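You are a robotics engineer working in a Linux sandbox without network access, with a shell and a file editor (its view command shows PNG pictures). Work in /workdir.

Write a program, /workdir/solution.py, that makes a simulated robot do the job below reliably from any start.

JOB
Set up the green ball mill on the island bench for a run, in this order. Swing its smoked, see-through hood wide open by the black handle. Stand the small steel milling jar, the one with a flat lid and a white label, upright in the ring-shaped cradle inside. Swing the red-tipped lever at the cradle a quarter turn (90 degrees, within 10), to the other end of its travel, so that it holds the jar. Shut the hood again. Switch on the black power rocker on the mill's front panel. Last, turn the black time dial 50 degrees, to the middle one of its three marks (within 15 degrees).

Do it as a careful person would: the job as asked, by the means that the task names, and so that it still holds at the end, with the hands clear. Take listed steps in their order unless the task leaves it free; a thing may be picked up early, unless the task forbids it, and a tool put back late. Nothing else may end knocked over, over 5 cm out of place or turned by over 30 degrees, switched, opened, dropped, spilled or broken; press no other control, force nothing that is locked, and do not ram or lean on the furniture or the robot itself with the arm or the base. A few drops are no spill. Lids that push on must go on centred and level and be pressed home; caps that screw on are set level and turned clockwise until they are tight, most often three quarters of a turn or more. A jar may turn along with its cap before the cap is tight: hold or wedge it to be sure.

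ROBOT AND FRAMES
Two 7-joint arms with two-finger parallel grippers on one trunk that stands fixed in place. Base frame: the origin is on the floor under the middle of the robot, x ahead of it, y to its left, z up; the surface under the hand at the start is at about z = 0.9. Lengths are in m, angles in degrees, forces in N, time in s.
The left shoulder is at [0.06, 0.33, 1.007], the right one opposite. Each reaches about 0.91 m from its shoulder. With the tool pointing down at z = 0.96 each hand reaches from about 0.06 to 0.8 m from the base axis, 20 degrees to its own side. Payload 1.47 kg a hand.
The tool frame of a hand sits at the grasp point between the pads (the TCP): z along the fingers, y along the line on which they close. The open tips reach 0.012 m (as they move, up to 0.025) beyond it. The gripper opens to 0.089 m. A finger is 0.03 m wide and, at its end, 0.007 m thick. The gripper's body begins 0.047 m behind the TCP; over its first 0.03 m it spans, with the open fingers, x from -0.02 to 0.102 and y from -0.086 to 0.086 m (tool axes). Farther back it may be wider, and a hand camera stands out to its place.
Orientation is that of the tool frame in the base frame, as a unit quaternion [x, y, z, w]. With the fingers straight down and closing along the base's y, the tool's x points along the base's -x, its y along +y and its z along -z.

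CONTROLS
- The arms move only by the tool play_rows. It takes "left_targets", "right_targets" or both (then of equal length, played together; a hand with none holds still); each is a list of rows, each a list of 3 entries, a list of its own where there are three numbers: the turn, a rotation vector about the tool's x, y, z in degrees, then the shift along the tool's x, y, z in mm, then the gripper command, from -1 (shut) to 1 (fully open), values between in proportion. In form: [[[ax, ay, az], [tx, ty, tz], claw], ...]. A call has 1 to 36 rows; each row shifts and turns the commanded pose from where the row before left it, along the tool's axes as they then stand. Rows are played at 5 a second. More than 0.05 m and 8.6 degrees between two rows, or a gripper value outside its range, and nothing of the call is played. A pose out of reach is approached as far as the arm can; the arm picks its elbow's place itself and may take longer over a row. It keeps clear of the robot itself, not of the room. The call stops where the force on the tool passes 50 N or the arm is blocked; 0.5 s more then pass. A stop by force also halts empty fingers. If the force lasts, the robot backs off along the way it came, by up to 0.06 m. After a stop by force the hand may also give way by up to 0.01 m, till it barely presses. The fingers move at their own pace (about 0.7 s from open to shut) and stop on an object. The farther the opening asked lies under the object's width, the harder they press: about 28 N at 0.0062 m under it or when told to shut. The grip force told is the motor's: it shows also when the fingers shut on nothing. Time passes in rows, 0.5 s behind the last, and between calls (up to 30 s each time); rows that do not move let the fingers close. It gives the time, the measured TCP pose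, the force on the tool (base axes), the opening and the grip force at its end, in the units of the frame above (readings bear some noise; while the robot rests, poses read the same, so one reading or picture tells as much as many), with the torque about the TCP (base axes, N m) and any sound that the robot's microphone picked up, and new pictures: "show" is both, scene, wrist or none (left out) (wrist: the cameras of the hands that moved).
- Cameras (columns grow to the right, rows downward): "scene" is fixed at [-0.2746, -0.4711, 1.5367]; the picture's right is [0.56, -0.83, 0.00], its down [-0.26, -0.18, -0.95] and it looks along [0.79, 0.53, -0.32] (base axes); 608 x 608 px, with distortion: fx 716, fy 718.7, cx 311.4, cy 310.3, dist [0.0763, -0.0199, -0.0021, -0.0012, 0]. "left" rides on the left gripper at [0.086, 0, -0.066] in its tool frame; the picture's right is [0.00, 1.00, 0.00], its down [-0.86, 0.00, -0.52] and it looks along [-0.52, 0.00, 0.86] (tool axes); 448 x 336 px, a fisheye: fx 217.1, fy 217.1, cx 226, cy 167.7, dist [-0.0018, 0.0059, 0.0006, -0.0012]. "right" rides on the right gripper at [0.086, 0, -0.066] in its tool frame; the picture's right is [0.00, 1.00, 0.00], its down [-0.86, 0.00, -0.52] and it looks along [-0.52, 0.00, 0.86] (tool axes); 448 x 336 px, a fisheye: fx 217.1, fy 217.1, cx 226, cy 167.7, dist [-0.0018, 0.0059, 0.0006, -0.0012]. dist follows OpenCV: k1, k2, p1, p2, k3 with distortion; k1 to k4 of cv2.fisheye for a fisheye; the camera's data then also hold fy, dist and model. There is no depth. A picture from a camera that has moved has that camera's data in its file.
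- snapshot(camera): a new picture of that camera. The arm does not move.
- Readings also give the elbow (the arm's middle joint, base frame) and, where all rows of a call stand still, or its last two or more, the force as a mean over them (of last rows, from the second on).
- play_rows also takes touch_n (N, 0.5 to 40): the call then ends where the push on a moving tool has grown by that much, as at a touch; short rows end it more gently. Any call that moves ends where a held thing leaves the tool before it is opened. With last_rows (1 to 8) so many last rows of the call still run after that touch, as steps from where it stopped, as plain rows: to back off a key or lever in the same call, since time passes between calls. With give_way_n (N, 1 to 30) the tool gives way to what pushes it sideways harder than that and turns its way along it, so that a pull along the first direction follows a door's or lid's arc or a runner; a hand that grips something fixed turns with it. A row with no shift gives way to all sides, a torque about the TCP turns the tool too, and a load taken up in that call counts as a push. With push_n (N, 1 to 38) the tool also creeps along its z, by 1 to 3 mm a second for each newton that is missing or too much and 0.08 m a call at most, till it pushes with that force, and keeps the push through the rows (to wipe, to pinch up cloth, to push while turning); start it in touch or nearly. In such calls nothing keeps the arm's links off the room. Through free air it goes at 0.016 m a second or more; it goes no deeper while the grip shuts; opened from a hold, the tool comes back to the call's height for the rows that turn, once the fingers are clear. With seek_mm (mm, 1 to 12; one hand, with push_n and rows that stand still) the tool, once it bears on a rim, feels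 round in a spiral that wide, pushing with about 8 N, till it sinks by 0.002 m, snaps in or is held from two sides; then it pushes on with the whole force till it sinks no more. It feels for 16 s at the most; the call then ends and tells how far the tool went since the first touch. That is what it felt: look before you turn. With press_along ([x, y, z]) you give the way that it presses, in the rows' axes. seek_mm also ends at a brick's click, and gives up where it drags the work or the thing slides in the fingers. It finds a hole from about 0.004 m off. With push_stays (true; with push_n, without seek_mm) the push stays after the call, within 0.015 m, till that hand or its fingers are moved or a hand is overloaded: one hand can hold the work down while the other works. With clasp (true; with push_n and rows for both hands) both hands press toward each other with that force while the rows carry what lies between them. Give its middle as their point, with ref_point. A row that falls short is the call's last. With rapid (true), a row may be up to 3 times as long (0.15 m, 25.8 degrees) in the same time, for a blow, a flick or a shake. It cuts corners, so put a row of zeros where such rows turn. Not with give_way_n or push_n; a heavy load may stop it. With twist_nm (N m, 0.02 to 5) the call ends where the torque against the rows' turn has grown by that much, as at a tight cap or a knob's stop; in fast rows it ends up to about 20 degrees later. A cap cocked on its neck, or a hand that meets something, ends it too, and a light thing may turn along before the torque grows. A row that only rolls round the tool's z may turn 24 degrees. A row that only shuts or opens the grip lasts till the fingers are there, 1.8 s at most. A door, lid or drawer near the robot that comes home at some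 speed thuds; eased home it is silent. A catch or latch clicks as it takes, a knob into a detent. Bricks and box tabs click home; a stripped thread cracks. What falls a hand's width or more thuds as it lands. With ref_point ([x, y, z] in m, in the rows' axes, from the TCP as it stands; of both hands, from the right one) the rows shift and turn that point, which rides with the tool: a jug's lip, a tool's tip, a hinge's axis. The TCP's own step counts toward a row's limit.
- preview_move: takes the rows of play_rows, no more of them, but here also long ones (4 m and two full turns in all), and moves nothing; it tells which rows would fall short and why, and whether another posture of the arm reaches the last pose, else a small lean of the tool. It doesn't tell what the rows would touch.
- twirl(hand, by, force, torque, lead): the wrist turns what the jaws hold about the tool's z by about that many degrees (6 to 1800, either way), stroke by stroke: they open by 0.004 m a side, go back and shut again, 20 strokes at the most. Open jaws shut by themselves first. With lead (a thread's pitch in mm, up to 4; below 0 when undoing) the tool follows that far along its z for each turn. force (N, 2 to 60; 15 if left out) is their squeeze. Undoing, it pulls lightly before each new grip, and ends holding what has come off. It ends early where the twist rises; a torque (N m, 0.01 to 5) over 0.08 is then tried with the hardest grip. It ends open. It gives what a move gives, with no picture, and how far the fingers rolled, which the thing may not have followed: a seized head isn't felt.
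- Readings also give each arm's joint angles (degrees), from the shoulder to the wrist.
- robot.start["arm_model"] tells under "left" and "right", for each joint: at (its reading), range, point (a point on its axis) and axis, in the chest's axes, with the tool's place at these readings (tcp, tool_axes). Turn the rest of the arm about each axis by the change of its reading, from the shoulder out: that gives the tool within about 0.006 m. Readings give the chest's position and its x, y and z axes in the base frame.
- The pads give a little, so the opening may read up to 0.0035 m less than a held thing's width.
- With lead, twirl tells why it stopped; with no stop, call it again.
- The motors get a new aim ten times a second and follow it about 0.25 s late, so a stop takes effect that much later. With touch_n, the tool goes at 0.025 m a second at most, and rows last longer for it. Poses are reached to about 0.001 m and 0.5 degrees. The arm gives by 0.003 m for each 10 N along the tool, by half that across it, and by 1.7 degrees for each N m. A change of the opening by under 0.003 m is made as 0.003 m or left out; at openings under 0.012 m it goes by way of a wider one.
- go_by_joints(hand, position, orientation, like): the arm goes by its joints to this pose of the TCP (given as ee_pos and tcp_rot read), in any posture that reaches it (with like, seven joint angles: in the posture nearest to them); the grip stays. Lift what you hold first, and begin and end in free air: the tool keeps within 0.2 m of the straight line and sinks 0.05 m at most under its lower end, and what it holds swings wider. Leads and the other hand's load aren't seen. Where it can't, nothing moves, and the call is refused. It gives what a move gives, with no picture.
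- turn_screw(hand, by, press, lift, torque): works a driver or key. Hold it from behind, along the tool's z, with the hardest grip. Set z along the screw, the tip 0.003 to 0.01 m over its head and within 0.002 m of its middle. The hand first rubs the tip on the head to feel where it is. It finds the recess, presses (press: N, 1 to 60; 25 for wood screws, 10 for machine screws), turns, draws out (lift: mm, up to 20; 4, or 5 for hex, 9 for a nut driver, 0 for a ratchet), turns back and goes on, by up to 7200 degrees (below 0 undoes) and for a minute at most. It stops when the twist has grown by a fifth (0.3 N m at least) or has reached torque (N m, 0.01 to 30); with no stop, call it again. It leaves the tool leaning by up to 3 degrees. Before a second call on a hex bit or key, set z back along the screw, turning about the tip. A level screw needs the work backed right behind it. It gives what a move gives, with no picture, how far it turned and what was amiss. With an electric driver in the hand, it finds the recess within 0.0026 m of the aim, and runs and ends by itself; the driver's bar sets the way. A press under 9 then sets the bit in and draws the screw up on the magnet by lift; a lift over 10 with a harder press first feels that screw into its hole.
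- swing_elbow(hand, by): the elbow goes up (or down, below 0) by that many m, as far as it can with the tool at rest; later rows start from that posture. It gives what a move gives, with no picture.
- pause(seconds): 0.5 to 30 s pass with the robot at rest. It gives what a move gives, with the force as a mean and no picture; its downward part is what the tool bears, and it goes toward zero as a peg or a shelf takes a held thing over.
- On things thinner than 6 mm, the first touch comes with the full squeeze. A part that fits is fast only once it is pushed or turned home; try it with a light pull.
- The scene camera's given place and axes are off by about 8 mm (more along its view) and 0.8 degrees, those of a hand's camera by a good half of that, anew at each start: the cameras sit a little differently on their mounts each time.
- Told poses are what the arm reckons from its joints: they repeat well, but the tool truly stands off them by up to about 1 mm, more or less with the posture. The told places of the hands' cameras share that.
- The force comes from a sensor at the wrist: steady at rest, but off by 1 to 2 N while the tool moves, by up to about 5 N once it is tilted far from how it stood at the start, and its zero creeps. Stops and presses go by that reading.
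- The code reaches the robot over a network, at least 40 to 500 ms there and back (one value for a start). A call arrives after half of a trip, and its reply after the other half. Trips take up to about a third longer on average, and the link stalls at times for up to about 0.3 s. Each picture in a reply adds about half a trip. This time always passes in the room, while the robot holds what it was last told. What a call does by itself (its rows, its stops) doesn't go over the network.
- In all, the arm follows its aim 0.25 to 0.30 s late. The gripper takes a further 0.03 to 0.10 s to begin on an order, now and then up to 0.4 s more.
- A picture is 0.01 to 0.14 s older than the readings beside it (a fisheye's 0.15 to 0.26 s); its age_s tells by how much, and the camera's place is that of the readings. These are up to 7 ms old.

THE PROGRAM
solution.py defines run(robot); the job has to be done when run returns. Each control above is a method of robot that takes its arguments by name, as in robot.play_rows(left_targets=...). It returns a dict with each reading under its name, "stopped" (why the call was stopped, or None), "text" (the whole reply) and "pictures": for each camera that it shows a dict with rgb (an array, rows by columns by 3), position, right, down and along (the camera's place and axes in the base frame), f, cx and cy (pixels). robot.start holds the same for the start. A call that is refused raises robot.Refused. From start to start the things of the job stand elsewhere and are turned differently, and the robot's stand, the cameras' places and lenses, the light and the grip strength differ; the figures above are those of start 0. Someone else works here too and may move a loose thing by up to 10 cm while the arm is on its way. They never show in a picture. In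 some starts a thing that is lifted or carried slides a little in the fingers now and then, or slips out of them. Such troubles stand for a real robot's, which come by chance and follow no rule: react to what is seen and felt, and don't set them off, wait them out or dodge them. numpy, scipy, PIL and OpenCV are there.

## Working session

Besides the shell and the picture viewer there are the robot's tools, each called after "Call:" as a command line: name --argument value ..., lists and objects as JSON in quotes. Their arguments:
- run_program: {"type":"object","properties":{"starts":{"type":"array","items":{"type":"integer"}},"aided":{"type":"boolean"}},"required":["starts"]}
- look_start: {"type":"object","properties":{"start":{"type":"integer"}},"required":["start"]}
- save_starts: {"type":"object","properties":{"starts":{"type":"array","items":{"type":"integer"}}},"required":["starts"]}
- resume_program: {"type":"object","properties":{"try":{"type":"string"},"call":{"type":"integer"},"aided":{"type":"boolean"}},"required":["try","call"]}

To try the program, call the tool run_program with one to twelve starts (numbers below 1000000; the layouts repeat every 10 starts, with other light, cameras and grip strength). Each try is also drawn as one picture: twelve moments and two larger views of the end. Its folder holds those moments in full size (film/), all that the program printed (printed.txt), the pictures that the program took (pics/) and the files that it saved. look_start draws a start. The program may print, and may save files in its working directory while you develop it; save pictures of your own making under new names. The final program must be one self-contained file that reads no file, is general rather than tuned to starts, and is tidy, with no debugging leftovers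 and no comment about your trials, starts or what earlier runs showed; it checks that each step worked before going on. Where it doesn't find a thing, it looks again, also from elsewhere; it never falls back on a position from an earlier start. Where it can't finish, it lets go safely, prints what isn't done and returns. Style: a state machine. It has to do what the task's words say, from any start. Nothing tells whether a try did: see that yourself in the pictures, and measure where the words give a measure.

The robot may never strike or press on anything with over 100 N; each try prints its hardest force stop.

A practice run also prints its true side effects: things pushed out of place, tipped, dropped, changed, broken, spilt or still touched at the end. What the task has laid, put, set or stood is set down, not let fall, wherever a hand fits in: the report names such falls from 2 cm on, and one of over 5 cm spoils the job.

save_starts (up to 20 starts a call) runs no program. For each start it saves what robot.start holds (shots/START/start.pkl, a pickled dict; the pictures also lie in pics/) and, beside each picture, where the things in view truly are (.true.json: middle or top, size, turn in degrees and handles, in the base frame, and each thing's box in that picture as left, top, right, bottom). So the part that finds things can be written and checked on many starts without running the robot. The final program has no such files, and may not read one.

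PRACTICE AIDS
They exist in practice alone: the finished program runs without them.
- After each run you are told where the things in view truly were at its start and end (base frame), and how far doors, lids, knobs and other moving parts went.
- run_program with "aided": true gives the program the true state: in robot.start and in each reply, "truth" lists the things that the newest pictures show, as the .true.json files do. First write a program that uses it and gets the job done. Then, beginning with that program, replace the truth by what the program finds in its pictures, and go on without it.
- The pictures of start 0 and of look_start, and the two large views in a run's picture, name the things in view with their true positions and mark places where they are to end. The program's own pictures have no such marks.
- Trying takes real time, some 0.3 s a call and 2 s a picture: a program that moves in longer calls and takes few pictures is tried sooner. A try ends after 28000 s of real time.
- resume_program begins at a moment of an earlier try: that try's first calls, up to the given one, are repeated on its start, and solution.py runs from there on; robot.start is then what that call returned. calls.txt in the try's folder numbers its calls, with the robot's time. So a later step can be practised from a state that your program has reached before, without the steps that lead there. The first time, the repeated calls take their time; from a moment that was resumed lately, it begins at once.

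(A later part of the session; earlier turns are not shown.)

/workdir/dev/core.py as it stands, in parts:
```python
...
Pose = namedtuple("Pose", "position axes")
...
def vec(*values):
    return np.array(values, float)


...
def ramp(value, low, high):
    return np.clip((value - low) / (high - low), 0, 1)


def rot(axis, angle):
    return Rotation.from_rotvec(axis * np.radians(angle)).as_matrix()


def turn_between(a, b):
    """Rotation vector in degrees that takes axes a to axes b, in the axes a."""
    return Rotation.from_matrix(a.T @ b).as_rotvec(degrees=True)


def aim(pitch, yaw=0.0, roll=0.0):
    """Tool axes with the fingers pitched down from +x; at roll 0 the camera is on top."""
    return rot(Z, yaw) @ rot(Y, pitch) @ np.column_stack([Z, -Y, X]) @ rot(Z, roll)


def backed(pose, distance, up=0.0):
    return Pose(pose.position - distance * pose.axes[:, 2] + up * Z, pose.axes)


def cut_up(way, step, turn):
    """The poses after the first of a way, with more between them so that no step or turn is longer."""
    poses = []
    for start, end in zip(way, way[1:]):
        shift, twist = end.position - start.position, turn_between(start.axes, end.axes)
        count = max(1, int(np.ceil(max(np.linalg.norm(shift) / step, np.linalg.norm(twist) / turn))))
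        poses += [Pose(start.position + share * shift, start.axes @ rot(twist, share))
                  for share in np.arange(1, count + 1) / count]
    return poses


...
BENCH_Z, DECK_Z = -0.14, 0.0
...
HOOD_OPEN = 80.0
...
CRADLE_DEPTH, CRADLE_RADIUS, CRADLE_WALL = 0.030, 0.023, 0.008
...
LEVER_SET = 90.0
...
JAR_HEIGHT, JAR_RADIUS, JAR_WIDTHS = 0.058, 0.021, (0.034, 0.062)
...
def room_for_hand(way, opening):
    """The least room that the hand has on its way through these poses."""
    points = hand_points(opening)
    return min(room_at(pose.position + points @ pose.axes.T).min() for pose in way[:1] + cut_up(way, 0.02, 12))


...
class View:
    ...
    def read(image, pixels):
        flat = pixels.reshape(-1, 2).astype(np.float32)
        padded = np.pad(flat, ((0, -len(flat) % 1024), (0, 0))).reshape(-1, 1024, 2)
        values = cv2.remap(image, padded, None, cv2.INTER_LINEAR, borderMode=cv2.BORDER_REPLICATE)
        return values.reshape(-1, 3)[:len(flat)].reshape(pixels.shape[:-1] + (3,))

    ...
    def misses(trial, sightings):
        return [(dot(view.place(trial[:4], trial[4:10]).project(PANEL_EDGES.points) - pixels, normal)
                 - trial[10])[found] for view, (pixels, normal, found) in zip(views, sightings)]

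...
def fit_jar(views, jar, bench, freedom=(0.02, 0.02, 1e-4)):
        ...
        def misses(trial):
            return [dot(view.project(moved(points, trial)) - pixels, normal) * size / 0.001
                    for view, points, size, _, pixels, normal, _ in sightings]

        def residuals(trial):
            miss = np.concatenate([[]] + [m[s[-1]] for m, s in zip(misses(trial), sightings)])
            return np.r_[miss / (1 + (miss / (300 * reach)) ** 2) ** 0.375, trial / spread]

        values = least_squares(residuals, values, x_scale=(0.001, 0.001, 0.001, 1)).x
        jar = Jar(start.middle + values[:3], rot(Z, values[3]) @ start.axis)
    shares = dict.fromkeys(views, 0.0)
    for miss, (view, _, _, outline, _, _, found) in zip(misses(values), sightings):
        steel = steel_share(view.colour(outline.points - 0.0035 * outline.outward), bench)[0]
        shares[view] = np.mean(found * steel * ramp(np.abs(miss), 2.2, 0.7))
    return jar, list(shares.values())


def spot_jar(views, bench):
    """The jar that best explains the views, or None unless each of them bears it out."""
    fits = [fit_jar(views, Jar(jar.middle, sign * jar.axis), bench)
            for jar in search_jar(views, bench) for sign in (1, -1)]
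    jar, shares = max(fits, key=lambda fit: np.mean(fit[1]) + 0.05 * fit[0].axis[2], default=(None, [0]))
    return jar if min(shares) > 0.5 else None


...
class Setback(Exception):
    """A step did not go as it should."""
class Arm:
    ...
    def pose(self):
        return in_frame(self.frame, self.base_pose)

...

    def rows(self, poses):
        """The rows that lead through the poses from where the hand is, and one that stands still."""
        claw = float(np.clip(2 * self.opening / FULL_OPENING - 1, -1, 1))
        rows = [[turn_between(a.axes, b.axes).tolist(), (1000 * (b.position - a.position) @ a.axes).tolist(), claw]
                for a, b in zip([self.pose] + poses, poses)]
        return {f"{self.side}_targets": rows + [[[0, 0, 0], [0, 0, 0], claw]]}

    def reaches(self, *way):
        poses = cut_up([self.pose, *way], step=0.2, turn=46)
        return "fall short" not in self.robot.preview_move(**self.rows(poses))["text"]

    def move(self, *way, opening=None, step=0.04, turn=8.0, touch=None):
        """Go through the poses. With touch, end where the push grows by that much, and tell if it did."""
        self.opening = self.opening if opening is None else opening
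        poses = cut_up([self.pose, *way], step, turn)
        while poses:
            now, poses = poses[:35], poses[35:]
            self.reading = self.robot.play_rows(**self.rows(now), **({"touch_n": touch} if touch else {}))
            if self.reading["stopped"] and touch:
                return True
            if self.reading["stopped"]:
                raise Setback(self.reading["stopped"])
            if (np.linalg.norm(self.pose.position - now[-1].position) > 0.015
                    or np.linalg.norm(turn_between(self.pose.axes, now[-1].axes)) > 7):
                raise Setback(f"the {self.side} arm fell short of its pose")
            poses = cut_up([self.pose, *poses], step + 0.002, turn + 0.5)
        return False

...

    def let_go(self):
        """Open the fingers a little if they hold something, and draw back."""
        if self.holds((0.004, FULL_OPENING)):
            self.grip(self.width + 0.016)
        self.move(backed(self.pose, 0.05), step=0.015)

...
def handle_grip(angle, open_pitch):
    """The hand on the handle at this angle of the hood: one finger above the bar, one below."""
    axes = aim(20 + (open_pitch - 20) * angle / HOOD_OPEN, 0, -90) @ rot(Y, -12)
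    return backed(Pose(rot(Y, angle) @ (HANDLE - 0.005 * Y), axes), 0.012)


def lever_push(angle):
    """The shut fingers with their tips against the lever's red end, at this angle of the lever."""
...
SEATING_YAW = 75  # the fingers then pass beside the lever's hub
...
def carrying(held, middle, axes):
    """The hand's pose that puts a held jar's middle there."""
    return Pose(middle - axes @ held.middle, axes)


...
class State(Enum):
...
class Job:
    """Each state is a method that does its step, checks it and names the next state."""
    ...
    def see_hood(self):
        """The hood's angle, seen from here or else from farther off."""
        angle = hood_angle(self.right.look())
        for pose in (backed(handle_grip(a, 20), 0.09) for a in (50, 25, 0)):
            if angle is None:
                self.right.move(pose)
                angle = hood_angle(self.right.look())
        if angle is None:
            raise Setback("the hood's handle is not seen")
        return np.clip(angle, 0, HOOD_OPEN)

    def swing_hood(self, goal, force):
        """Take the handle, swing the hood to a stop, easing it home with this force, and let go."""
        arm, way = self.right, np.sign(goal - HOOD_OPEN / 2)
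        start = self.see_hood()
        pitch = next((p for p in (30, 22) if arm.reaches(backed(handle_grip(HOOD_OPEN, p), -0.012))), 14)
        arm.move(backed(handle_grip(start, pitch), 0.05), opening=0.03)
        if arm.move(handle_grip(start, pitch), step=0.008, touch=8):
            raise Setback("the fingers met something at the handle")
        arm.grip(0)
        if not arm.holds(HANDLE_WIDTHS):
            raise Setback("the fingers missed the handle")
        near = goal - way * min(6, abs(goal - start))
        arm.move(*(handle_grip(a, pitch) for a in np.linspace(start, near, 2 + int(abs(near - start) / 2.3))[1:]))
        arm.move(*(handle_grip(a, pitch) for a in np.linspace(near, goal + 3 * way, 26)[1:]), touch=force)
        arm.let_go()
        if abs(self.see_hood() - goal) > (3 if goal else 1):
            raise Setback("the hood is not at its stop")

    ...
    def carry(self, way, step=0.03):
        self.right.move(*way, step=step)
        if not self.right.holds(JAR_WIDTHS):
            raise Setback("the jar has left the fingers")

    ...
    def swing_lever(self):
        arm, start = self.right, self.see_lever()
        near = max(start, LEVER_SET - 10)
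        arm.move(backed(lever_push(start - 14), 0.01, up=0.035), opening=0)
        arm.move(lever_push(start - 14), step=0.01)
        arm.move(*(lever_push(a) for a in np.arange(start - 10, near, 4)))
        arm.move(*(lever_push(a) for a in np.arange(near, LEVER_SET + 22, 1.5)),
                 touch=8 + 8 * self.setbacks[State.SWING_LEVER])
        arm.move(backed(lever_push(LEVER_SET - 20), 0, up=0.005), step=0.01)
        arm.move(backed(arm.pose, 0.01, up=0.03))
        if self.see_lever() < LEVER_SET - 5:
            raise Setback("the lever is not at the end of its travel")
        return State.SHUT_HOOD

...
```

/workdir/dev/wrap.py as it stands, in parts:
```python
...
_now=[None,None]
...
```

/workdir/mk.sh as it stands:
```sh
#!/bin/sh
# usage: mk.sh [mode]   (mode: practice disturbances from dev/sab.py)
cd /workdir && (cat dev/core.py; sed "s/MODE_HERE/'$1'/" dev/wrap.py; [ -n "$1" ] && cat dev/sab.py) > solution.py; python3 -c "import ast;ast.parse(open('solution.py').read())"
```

View /workdir/v/a.png

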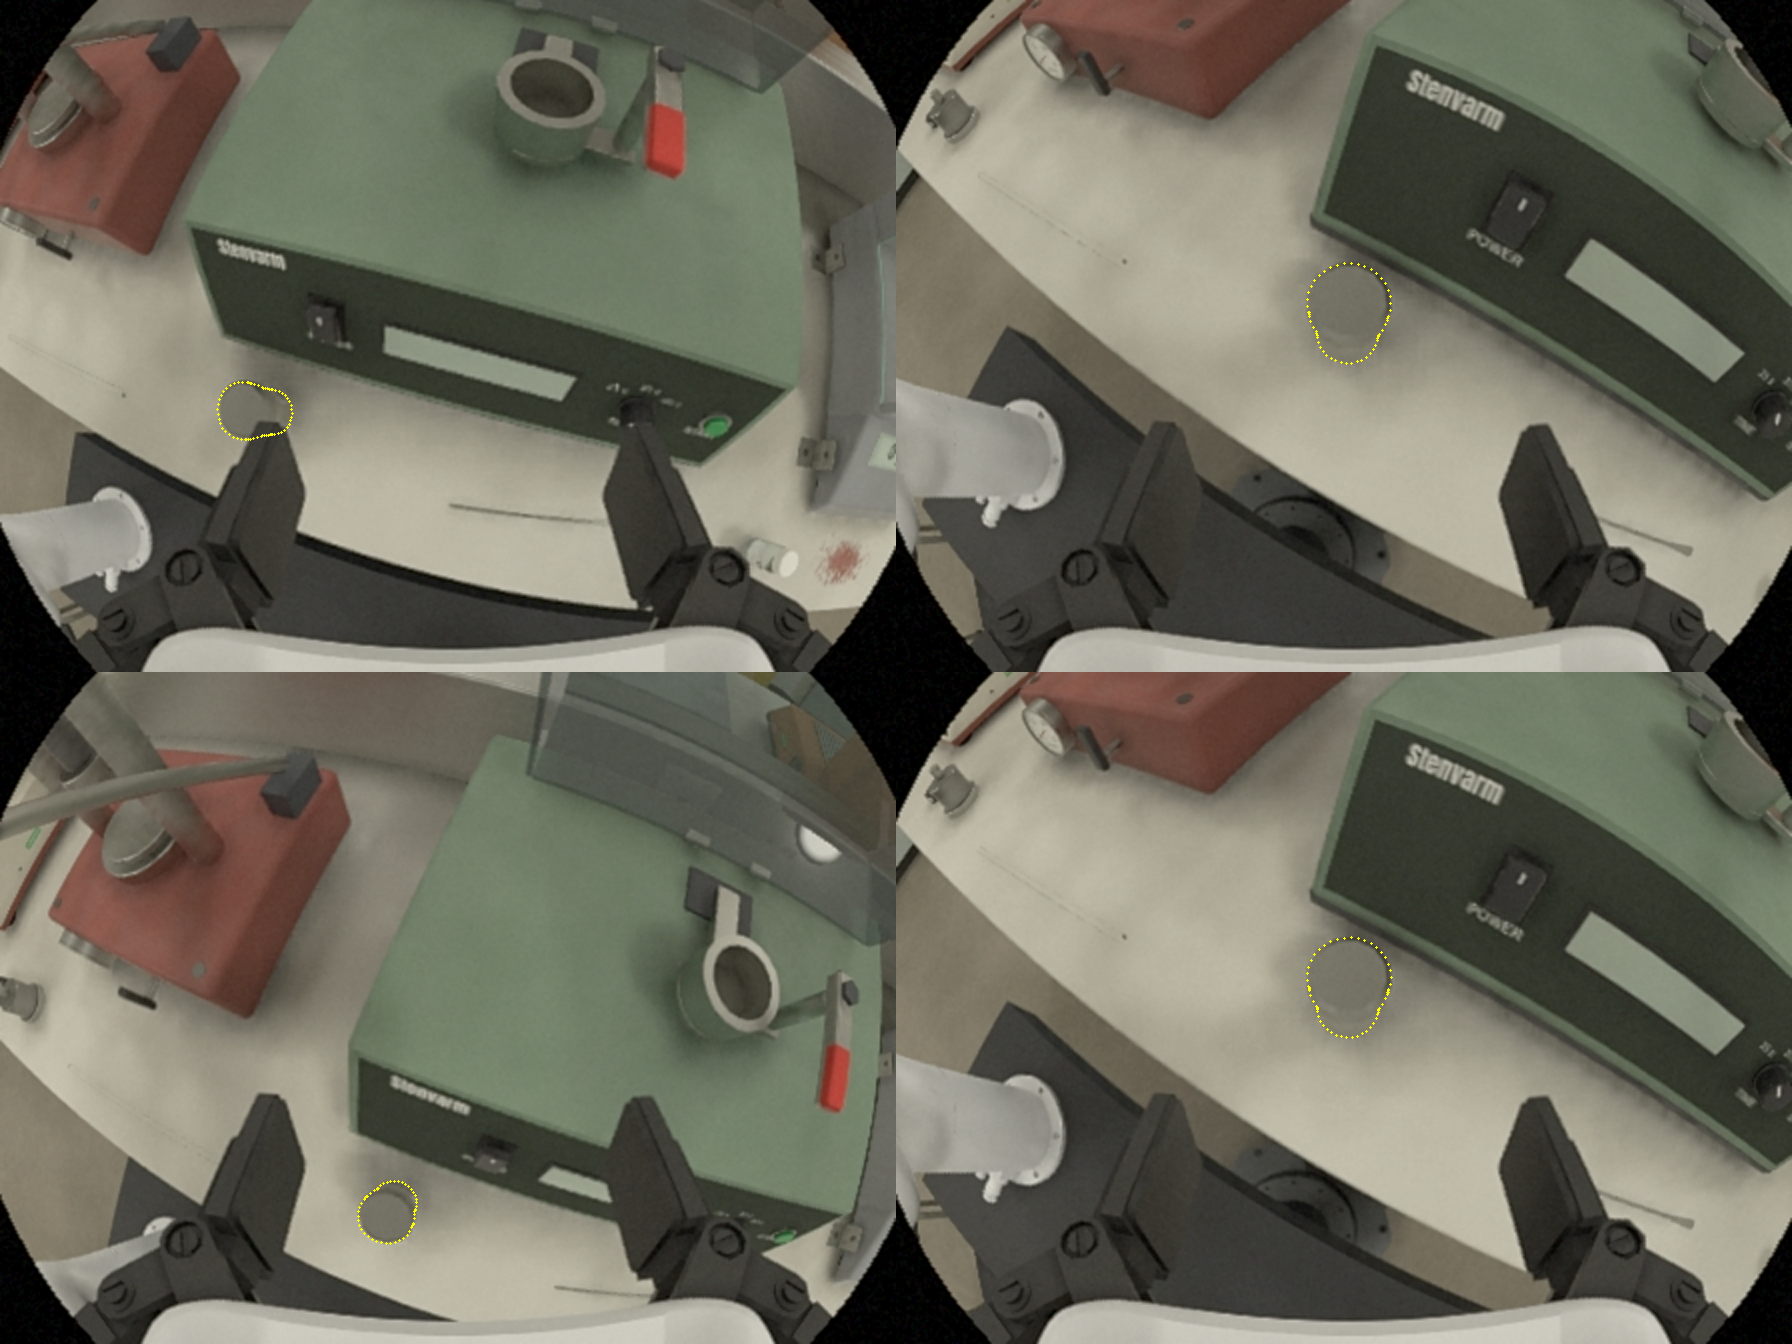

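```bash
cd /workdir && sed -n '/STATE SWITCH/,/STATE CHANGE/p' runs/010_start35/dev.txt | cut -c1-170; python3 - <<'E'
s=open('/workdir/dev/core.py').read()
def sub(a,b,count=1):
    global s
    assert s.count(a)>=1,a
    s=s.replace(a,b,count)
sub('''    def rows(self, poses):
        """The rows that lead through the poses from where the hand is, and one that stands still."""''','''    def rows(self, poses):
        """The rows that lead from the first pose through the others, and one that stands still."""''')
sub('''zip([self.pose] + poses, poses)]''','''zip(poses, poses[1:])]''')
sub('''        poses = cut_up([self.pose, *way], step=0.2, turn=46)
''','''        poses = cut_up([self.pose, *way], step=0.2, turn=46)
''')
a=s.index('    def move(self, *way'); b=s.index('    def let_go(self):')
s=s[:a]+'''    def move(self, *way, opening=None, step=0.04, turn=8.0, touch=None, since=None):
        """Go through the poses. With touch, end where the push grows by that much, and tell if it did.

        A loaded hand stands off its commanded pose; 'since' then names the pose last commanded.
        """
        self.opening = self.opening if opening is None else opening
        poses = cut_up([since or self.pose, *way], step, turn)
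        for first in range(0, len(poses) - 1, 35):
            part = poses[first:first + 36]
            self.reading = self.robot.play_rows(**self.rows(part), **({"touch_n": touch} if touch else {}))
            if self.reading["stopped"] and touch:
                return True
            if self.reading["stopped"]:
                raise Setback(self.reading["stopped"])
            if (np.linalg.norm(self.pose.position - part[-1].position) > 0.015
                    or np.linalg.norm(turn_between(self.pose.axes, part[-1].axes)) > 7):
                raise Setback(f"the {self.side} arm fell short of its pose")
        return False

    def grip(self, opening):
        self.opening = opening
        self.reading = self.robot.play_rows(**self.rows([]))

'''+s[b:]
sub('''    """The poses after the first of a way, with more between them so that no step or turn is longer."""
    poses = []
''','''    """The poses of a way, with more between them so that no step or turn is longer."""
    poses = way[:1]
''')
sub('for pose in way[:1] + cut_up(way, 0.02, 12))','for pose in cut_up(way, 0.02, 12))')
sub('''        return np.clip(angle, 0, HOOD_OPEN)
''','''        return 0 if angle < 1 else HOOD_OPEN if angle > HOOD_OPEN - 3 else angle
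''')
sub('''        arm.move(*(handle_grip(a, pitch) for a in np.linspace(start, near, 2 + int(abs(near - start) / 2.3))[1:]))
        arm.move(*(handle_grip(a, pitch) for a in np.linspace(near, goal + 3 * way, 26)[1:]), touch=force)
        arm.let_go()
        if abs(self.see_hood() - goal) > (3 if goal else 1):
''','''        swing = [handle_grip(a, pitch) for a in np.linspace(start, near, 2 + int(abs(near - start) / 2.3))]
        arm.move(*swing[1:], since=swing[0])
        arm.move(*(handle_grip(a, pitch) for a in np.linspace(near, goal + 3 * way, 26)[1:]),
                 since=swing[-1], touch=force)
        arm.let_go()
        if self.see_hood() != goal:
''')
sub('''        """The hood's angle, seen from here or else from farther off."""''','''        """The hood's angle, seen from here or else from farther off; exactly that of a stop if it is there."""''')
sub('''        arm.move(*(lever_push(a) for a in np.arange(start - 10, near, 4)))
        arm.move(*(lever_push(a) for a in np.arange(near, LEVER_SET + 22, 1.5)),
                 touch=8 + 8 * self.setbacks[State.SWING_LEVER])
''','''        swing = [lever_push(a) for a in np.arange(start - 10, near, 4)]
        arm.move(*swing)
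        arm.move(*(lever_push(a) for a in np.arange(near, LEVER_SET + 26, 1.5)),
                 since=swing[-1], touch=8 + 8 * self.setbacks[State.SWING_LEVER])
''')
sub('''    for miss, (view, _, _, outline, _, _, found) in zip(misses(values), sightings):''','''    for miss, (view, _, size, outline, _, _, found) in zip(misses(values), sightings):''')
sub('''ramp(np.abs(miss), 2.2, 0.7))''','''ramp(np.abs(miss) / max(1, 800 * size), 2.2, 0.7))''')
sub('''    return jar if min(shares) > 0.5 else None''','''    return jar if shares[-1] > 0.5 and min(shares) > 0.4 else None''')
open('/workdir/dev/core.py','w').write(s)
E
cat > dev/sab.py <<'E'

def _sabotage(p):
    """Practice only: let the jar go in an awkward pose, to exercise the recovery."""
    import os
    rng=np.random.default_rng(int.from_bytes(os.urandom(4),'little'))
    done=[0]; carry=Job.carry
    def bad(s,way,step=0.03):
        arm=s.right
        if done[0] or _now[0]!='SEAT_JAR': return carry(s,way,step)
        done[0]=1
        poses=cut_up([arm.pose,*way],0.01,8)
        if _MODE=='drop':      # anywhere on the way, at speed
            seat=carrying(s.held,s.cradle+(JAR_HEIGHT/2+CRADLE_DEPTH+0.014)*Z,aim(s.grip.pitch,SEATING_YAW))
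            full=cut_up([arm.pose,*way,Pose(seat.position+0.07*Y,seat.axes),seat],0.03,8)
            k=int(rng.integers(1,len(full)-1)); rows=arm.rows(full[:k+3])
            for r in rows['right_targets'][k-1:]: r[2]=0.25
            print('SAB drop at',np.round(full[k].position,3))
            arm.reading=p.play_rows(**{'right_targets':rows['right_targets'][:36]}); arm.grip(0)
        else:                  # tipped over at a chosen place and heading
            on_deck=rng.random()<0.3
            yaw=rng.uniform(-10,75); kind=rng.choice(['far','left','right','near'])
            if on_deck: arm.move(*way); place=vec(rng.uniform(-.18,-.13),rng.uniform(.10,.15),0.045)
            else: arm.move(*way[:2]); place=vec(rng.uniform(-.36,-.335),rng.uniform(0.0,.33),BENCH_Z+0.045)
            arm.move(carrying(s.held,place,aim(s.grip.pitch,25)))
            d={'far':0,'left':90,'right':-90,'near':180}[kind]
            tilt=rot(rot(Z,yaw+d)@Y,{'far':42,'near':38}.get(kind,42))
            print('SAB tip',np.round(place,3),round(yaw+d))
            arm.move(carrying(s.held,place,tilt@aim(s.grip.pitch,yaw if not on_deck or True else 25))); arm.grip(0.07)
            arm.move(backed(arm.pose,0.05,up=0.03)); arm.move(Pose(arm.pose.position,aim(55,25))); arm.grip(0)
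        raise Setback('SAB let go')
    Job.carry=bad
    if _MODE!='full':
        Job.swing_lever=lambda s:(print('SAB seated'),State.DONE)[1]
E
./mk.sh tip
```

```text
STATE SWITCH_ON 
   #88 r n13 t177.2 p[0.3715, 0.0103, 1.0406] F[-0.3, 0.2, 0.0] w0.0 g20.1 q[-73, 24, 143, 133, -65, 65, 99] 
   #89 r n5 t179.2 p[0.4259, 0.0113, 1.0083] F[-0.6, 0.4, 0.0] w0.0 g19.6 q[-73, 16, 132, 132, -68, 53, 98] 
   #90 r n35 t182.5 p[0.4292, 0.0116, 1.0064] F[-1.9, -0.6, 0.6] w0.0 g22.5 q[-73, 15, 131, 132, -68, 52, 98] heard: click row 12 (right hand): TOUCH
   #91 r n5 t184.4 p[0.3716, 0.01, 1.0409] F[-0.4, 0.1, 0.1] w0.0 g20.0 q[-71, 25, 141, 134, -66, 66, 100] 
   #92 snap {'hood': -0.0, 'switch': -7.0, 'dial': -0.0} ([0.601, -0.088, 1.073], 0, 15.0)
   display_lit  -> False
   #93 r n2 t186.4 p[0.3716, 0.011, 1.0406] F[-0.2, 0.2, 0.0] w0.0 g19.8 q[-71, 24, 141, 133, -66, 66, 100] 
   #94 r n5 t188.4 p[0.4262, 0.0107, 1.0078] F[-0.6, 0.4, -0.1] w0.0 g20.0 q[-72, 16, 131, 132, -68, 54, 99] 
   #95 r n35 t192.7 p[0.432, 0.0111, 1.0052] F[-0.9, 0.3, 0.7] w0.0 g22.3 q[-72, 15, 130, 131, -68, 53, 98] heard: click row 17 (right hand): TOUCH
   #96 r n5 t194.7 p[0.3712, 0.0102, 1.0408] F[-0.4, 0.4, 0.0] w0.0 g20.0 q[-70, 25, 140, 134, -66, 67, 100] 
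   #97 snap {'hood': -0.0, 'switch': 7.0, 'dial': -0.0} ([0.601, -0.088, 1.073], 0, 15.0)
   display_lit  -> True
STATE CHANGE_HANDS 
```

Call:
run_program --starts '[40,41,42,44]' --aided true

```text
start 40: the program ran to its end; ended at 318 s after 213 calls; force stops 0; side effects: none; picture: runs/011_start40/film.png
truly, at the start (base frame, m): mill hood middle [0.612, -0.09, 1.103], turned to -0.0 degrees (shut 0.0, open 80.0); milling jar middle [0.424, 0.217, 0.929], turned -30.0 degrees; ball mill power switch middle [0.456, 0.01, 0.987], turned to -7.0 degrees (shut -7.0, open 7.0); ball mill time dial middle [0.45, -0.2, 0.984], turned to 0.0 degrees (shut 0.0, open 100.0); pellet press pump handle middle [0.519, 0.27, 1.182], turned to -0.0 degrees (shut 0.0, open 30.0); ball mill start button middle [0.458, -0.262, 0.986], slid to -0.0 (shut 0.0, open 0.003); pellet press release valve middle [0.456, 0.35, 0.957], turned to 90.0 degrees (shut 0.0, open 90.0); powder vial middle [0.393, -0.33, 0.93], turned -90.0 degrees; stirring rod middle [0.34, 0.35, 0.903], turned -88.0 degrees; pellet press ram middle [0.6, 0.41, 1.016], slid to -0.0 (shut 0.0, open 0.012); micro spatula middle [0.36, -0.174, 0.901], turned -84.0 degrees; pellet die middle [0.37, 0.6, 0.935], turned -90.0 degrees; lab balance tare button middle [0.476, -0.63, 0.961], slid to -0.0 (shut 0.0, open 0.002); balance pan middle [0.596, -0.57, 0.993], turned -90.0 degrees
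truly, at the end (base frame, m): mill hood middle [0.765, -0.09, 1.159], turned to 80.0 degrees (shut 0.0, open 80.0); milling jar middle [0.562, 0.037, 1.059], turned 43.0 degrees; mill cradle top [0.6, -0.09, 1.044], turned -90.0 degrees; mill jar clamp middle [0.576, -0.14, 1.111], turned to 0.0 degrees (shut 0.0, open 90.0); ball mill power switch middle [0.456, 0.01, 0.987], turned to -7.0 degrees (shut -7.0, open 7.0); ball mill time dial middle [0.45, -0.2, 0.984], turned to 0.0 degrees (shut 0.0, open 100.0); mill arm middle [0.608, -0.098, 1.052], slid to 0.0001 (shut -0.008, open 0.008); pellet press pump handle middle [0.519, 0.27, 1.182], turned to -0.0 degrees (shut 0.0, open 30.0); ball mill start button middle [0.458, -0.262, 0.986], slid to -0.0 (shut 0.0, open 0.003); micro spatula middle [0.36, -0.174, 0.901], turned -84.0 degrees; powder vial middle [0.393, -0.33, 0.93], turned -90.0 degrees; pellet press release valve middle [0.456, 0.35, 0.957], turned to 90.0 degrees (shut 0.0, open 90.0); pellet die middle [0.37, 0.6, 0.935], turned -90.0 degrees
truly, parts that move: mill hood turns from 0 (shut) to 80 (open) degrees: -0 at the start, -0 to 80 on the way, 80 at the end; ball mill power switch turns from -7 (shut) to 7 (open) degrees: -7 at the start, -7 to -7 on the way, -7 at the end; ball mill time dial turns from 0 (shut) to 100 (open) degrees: 0 at the start, 0 to 0 on the way, 0 at the end; pellet press pump handle turns from 0 (shut) to 30 (open) degrees: -0 at the start, -0 to -0 on the way, -0 at the end; ball mill start button slides from 0 (shut) to 3 (open) mm: -0 at the start, -0 to -0 on the way, -0 at the end; pellet press release valve turns from 0 (shut) to 90 (open) degrees: 90 at the start, 90 to 90 on the way, 90 at the end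; pellet press ram slides from 0 (shut) to 12 (open) mm: -0 at the start, -0 to -0 on the way, -0 at the end; lab balance tare button slides from 0 (shut) to 2 (open) mm: -0 at the start, -0 to -0 on the way, -0 at the end
Could not turn the jar upright: no grip on the jar is free and in reach
Could not turn the jar upright: no grip on the jar is free and in reach
Could not turn the jar upright: no grip on the jar is free and in reach
Could not find the jar: the jar is not seen
Could not turn the jar upright: no grip on the jar is free and in reach
Not done: stand the jar in the cradle, swing the lever, shut the hood, switch on the power, turn the time dial.
calls 213 cpu 92.8

start 41: the program ran to its end; ended at 340 s after 199 calls; force stops 0; side effects: jar tipped; picture: runs/011_start41/film.png
truly, at the start (base frame, m): mill hood middle [0.612, -0.14, 1.103], turned to -0.0 degrees (shut 0.0, open 80.0); milling jar middle [0.413, 0.159, 0.929], turned 89.0 degrees; ball mill power switch middle [0.456, -0.04, 0.987], turned to -7.0 degrees (shut -7.0, open 7.0); ball mill time dial middle [0.45, -0.25, 0.984], turned to -0.0 degrees (shut 0.0, open 100.0); pellet press pump handle middle [0.519, 0.22, 1.182], turned to -0.0 degrees (shut 0.0, open 30.0); pellet press ram middle [0.6, 0.36, 1.016], slid to -0.0 (shut 0.0, open 0.012); pellet press release valve middle [0.456, 0.3, 0.957], turned to 90.0 degrees (shut 0.0, open 90.0); ball mill start button middle [0.458, -0.312, 0.986], slid to -0.0 (shut 0.0, open 0.003); powder vial middle [0.36, -0.488, 0.93], turned -90.0 degrees; stirring rod middle [0.34, 0.3, 0.903], turned -88.0 degrees; micro spatula middle [0.36, -0.224, 0.901], turned -84.0 degrees; pellet die middle [0.37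, 0.55, 0.935], turned -90.0 degrees
truly, at the end (base frame, m): mill hood middle [0.765, -0.14, 1.159], turned to 80.0 degrees (shut 0.0, open 80.0); milling jar middle [0.127, 0.187, 0.067], turned -150.0 degrees; mill jar clamp middle [0.576, -0.19, 1.111], turned to 0.0 degrees (shut 0.0, open 90.0); ball mill power switch middle [0.456, -0.04, 0.987], turned to -7.0 degrees (shut -7.0, open 7.0); ball mill time dial middle [0.45, -0.25, 0.984], turned to -0.0 degrees (shut 0.0, open 100.0); pellet press release valve middle [0.456, 0.3, 0.957], turned to 90.0 degrees (shut 0.0, open 90.0); stirring rod middle [0.34, 0.3, 0.903], turned -88.0 degrees; pellet press pump handle middle [0.519, 0.22, 1.182], turned to -0.0 degrees (shut 0.0, open 30.0); pellet press ram middle [0.6, 0.36, 1.016], slid to -0.0 (shut 0.0, open 0.012); pellet die middle [0.37, 0.55, 0.935], turned -90.0 degrees; polished weld mount middle [0.36, 0.64, 0.909], turned -90.0 degrees
truly, parts that move: mill hood turns from 0 (shut) to 80 (open) degrees: -0 at the start, -0 to 80 on the way, 80 at the end; ball mill power switch turns from -7 (shut) to 7 (open) degrees: -7 at the start, -7 to -7 on the way, -7 at the end; ball mill time dial turns from 0 (shut) to 100 (open) degrees: -0 at the start, -0 to -0 on the way, -0 at the end; pellet press pump handle turns from 0 (shut) to 30 (open) degrees: -0 at the start, -0 to -0 on the way, -0 at the end; pellet press ram slides from 0 (shut) to 12 (open) mm: -0 at the start, -0 to -0 on the way, -0 at the end; pellet press release valve turns from 0 (shut) to 90 (open) degrees: 90 at the start, 90 to 90 on the way, 90 at the end; ball mill start button slides from 0 (shut) to 3 (open) mm: -0 at the start, -0 to -0 on the way, -0 at the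 end; mill jar clamp turns from 0 (shut) to 90 (open) degrees: 0 at the start, 0 to 0 on the way, 0 at the end
Could not find the jar: the jar is not seen
Could not turn the jar upright: no grip on the jar is free and in reach
Could not find the jar: the jar is not seen
Could not turn the jar upright: no grip on the jar is free and in reach
Could not find the jar: the jar is not seen
Not done: stand the jar in the cradle, swing the lever, shut the hood, switch on the power, turn the time dial.
calls 199 cpu 97.0

start 42: the program ran to its end; ended at 130 s after 82 calls; force stops 0; side effects: none; picture: runs/011_start42/film.png
truly, at the start (base frame, m): mill hood middle [0.562, -0.09, 1.103], turned to -0.0 degrees (shut 0.0, open 80.0); milling jar middle [0.333, 0.063, 0.929], turned 78.0 degrees; ball mill power switch middle [0.406, 0.01, 0.987], turned to -7.0 degrees (shut -7.0, open 7.0); ball mill time dial middle [0.4, -0.2, 0.984], turned to 0.0 degrees (shut 0.0, open 100.0); pellet press pump handle middle [0.469, 0.27, 1.182], turned to -0.0 degrees (shut 0.0, open 30.0); ball mill start button middle [0.408, -0.262, 0.986], slid to -0.0 (shut 0.0, open 0.003); pellet press release valve middle [0.406, 0.35, 0.957], turned to 90.0 degrees (shut 0.0, open 90.0); powder vial middle [0.31, -0.402, 0.93], turned -90.0 degrees; pellet press ram middle [0.55, 0.41, 1.016], slid to -0.0 (shut 0.0, open 0.012); stirring rod middle [0.29, 0.35, 0.903], turned -88.0 degrees; micro spatula middle [0.31, -0.174, 0.901], turned -84.0 degrees; balance pan middle [0.546, -0.57, 0.993], turned -90.0 degrees; pellet die middle [0.32, 0.6, 0.935], turned -90.0 degrees; lab balance tare button middle [0.426, -0.63, 0.961], slid to -0.0 (shut 0.0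, open 0.002); lab balance side door middle [0.545, -0.671, 1.092], slid to 0.0 (shut 0.0, open 0.108)
truly, at the end (base frame, m): mill hood middle [0.715, -0.09, 1.159], turned to 80.0 degrees (shut 0.0, open 80.0); milling jar middle [0.55, -0.09, 1.073], turned 82.0 degrees; mill jar clamp middle [0.526, -0.14, 1.111], turned to 0.0 degrees (shut 0.0, open 90.0); ball mill power switch middle [0.406, 0.01, 0.987], turned to -7.0 degrees (shut -7.0, open 7.0); ball mill time dial middle [0.4, -0.2, 0.984], turned to 0.0 degrees (shut 0.0, open 100.0); mill arm middle [0.558, -0.098, 1.052], slid to -0.0 (shut -0.008, open 0.008); ball mill start button middle [0.408, -0.262, 0.986], slid to -0.0 (shut 0.0, open 0.003); pellet press pump handle middle [0.469, 0.27, 1.182], turned to -0.0 degrees (shut 0.0, open 30.0); micro spatula middle [0.31, -0.174, 0.901], turned -84.0 degrees; pellet press release valve middle [0.406, 0.35, 0.957], turned to 90.0 degrees (shut 0.0, open 90.0); powder vial middle [0.31, -0.402, 0.93], turned -90.0 degrees; pellet die middle [0.32, 0.6, 0.935], turned -90.0 degrees; stirring rod middle [0.29, 0.35, 0.903], turned -88.0 degrees; pellet press ram middle [0.55, 0.41, 1.016], slid to -0.0 (shut 0.0, open 0.012)
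truly, parts that move: mill hood turns from 0 (shut) to 80 (open) degrees: -0 at the start, -0 to 80 on the way, 80 at the end; ball mill power switch turns from -7 (shut) to 7 (open) degrees: -7 at the start, -7 to -7 on the way, -7 at the end; ball mill time dial turns from 0 (shut) to 100 (open) degrees: 0 at the start, 0 to 0 on the way, 0 at the end; pellet press pump handle turns from 0 (shut) to 30 (open) degrees: -0 at the start, -0 to -0 on the way, -0 at the end; ball mill start button slides from 0 (shut) to 3 (open) mm: -0 at the start, -0 to -0 on the way, -0 at the end; pellet press release valve turns from 0 (shut) to 90 (open) degrees: 90 at the start, 90 to 90 on the way, 90 at the end; pellet press ram slides from 0 (shut) to 12 (open) mm: -0 at the start, -0 to -0 on the way, -0 at the end; lab balance tare button slides from 0 (shut) to 2 (open) mm: -0 at the start, -0 to -0 on the way, -0 at the end
SAB tip [-0.357  0.127 -0.095] 2
Could not stand the jar in the cradle: SAB let go
SAB seated
The mill is set up for a run.
calls 82 cpu 18.4

start 44: the program ran to its end; ended at 141 s after 82 calls; force stops 0; side effects: none; picture: runs/011_start44/film.png
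truly, at the start (base frame, m): mill hood middle [0.662, -0.09, 1.103], turned to -0.0 degrees (shut 0.0, open 80.0); milling jar middle [0.398, 0.058, 0.929], turned 178.0 degrees; ball mill power switch middle [0.506, 0.01, 0.987], turned to -7.0 degrees (shut -7.0, open 7.0); ball mill time dial middle [0.5, -0.2, 0.984], turned to -0.0 degrees (shut 0.0, open 100.0); pellet press pump handle middle [0.569, 0.27, 1.182], turned to -0.0 degrees (shut 0.0, open 30.0); pellet press release valve middle [0.506, 0.35, 0.957], turned to 90.0 degrees (shut 0.0, open 90.0); ball mill start button middle [0.508, -0.262, 0.986], slid to -0.0 (shut 0.0, open 0.003); pellet press ram middle [0.65, 0.41, 1.016], slid to -0.0 (shut 0.0, open 0.012); stirring rod middle [0.39, 0.35, 0.903], turned -88.0 degrees; powder vial middle [0.41, -0.467, 0.93], turned -90.0 degrees; micro spatula middle [0.41, -0.174, 0.901], turned -84.0 degrees; pellet die middle [0.42, 0.6, 0.935], turned -90.0 degrees; lab balance tare button middle [0.526, -0.63, 0.961], slid to -0.0 (shut 0.0, open 0.002)
truly, at the end (base frame, m): mill hood middle [0.815, -0.09, 1.159], turned to 80.0 degrees (shut 0.0, open 80.0); milling jar middle [0.65, -0.091, 1.073], turned -169.0 degrees; mill cradle top [0.65, -0.09, 1.044], turned -90.0 degrees; mill jar clamp middle [0.626, -0.14, 1.111], turned to 0.0 degrees (shut 0.0, open 90.0); ball mill power switch middle [0.506, 0.01, 0.987], turned to -7.0 degrees (shut -7.0, open 7.0); ball mill time dial middle [0.5, -0.2, 0.984], turned to -0.0 degrees (shut 0.0, open 100.0); mill arm middle [0.658, -0.098, 1.052], slid to -0.0001 (shut -0.008, open 0.008); ball mill start button middle [0.508, -0.262, 0.986], slid to -0.0 (shut 0.0, open 0.003); micro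 spatula middle [0.41, -0.174, 0.901], turned -84.0 degrees; pellet press pump handle middle [0.569, 0.27, 1.182], turned to -0.0 degrees (shut 0.0, open 30.0)
truly, parts that move: mill hood turns from 0 (shut) to 80 (open) degrees: -0 at the start, -0 to 80 on the way, 80 at the end; ball mill power switch turns from -7 (shut) to 7 (open) degrees: -7 at the start, -7 to -7 on the way, -7 at the end; ball mill time dial turns from 0 (shut) to 100 (open) degrees: -0 at the start, -0 to -0 on the way, -0 at the end; pellet press pump handle turns from 0 (shut) to 30 (open) degrees: -0 at the start, -0 to -0 on the way, -0 at the end; pellet press release valve turns from 0 (shut) to 90 (open) degrees: 90 at the start, 90 to 90 on the way, 90 at the end; ball mill start button slides from 0 (shut) to 3 (open) mm: -0 at the start, -0 to -0 on the way, -0 at the end; pellet press ram slides from 0 (shut) to 12 (open) mm: -0 at the start, -0 to -0 on the way, -0 at the end; lab balance tare button slides from 0 (shut) to 2 (open) mm: -0 at the start, -0 to -0 on the way, -0 at the end
SAB tip [-0.342  0.018 -0.095] 95
Could not stand the jar in the cradle: SAB let go
SAB seated
The mill is set up for a run.
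calls 82 cpu 18.0
```

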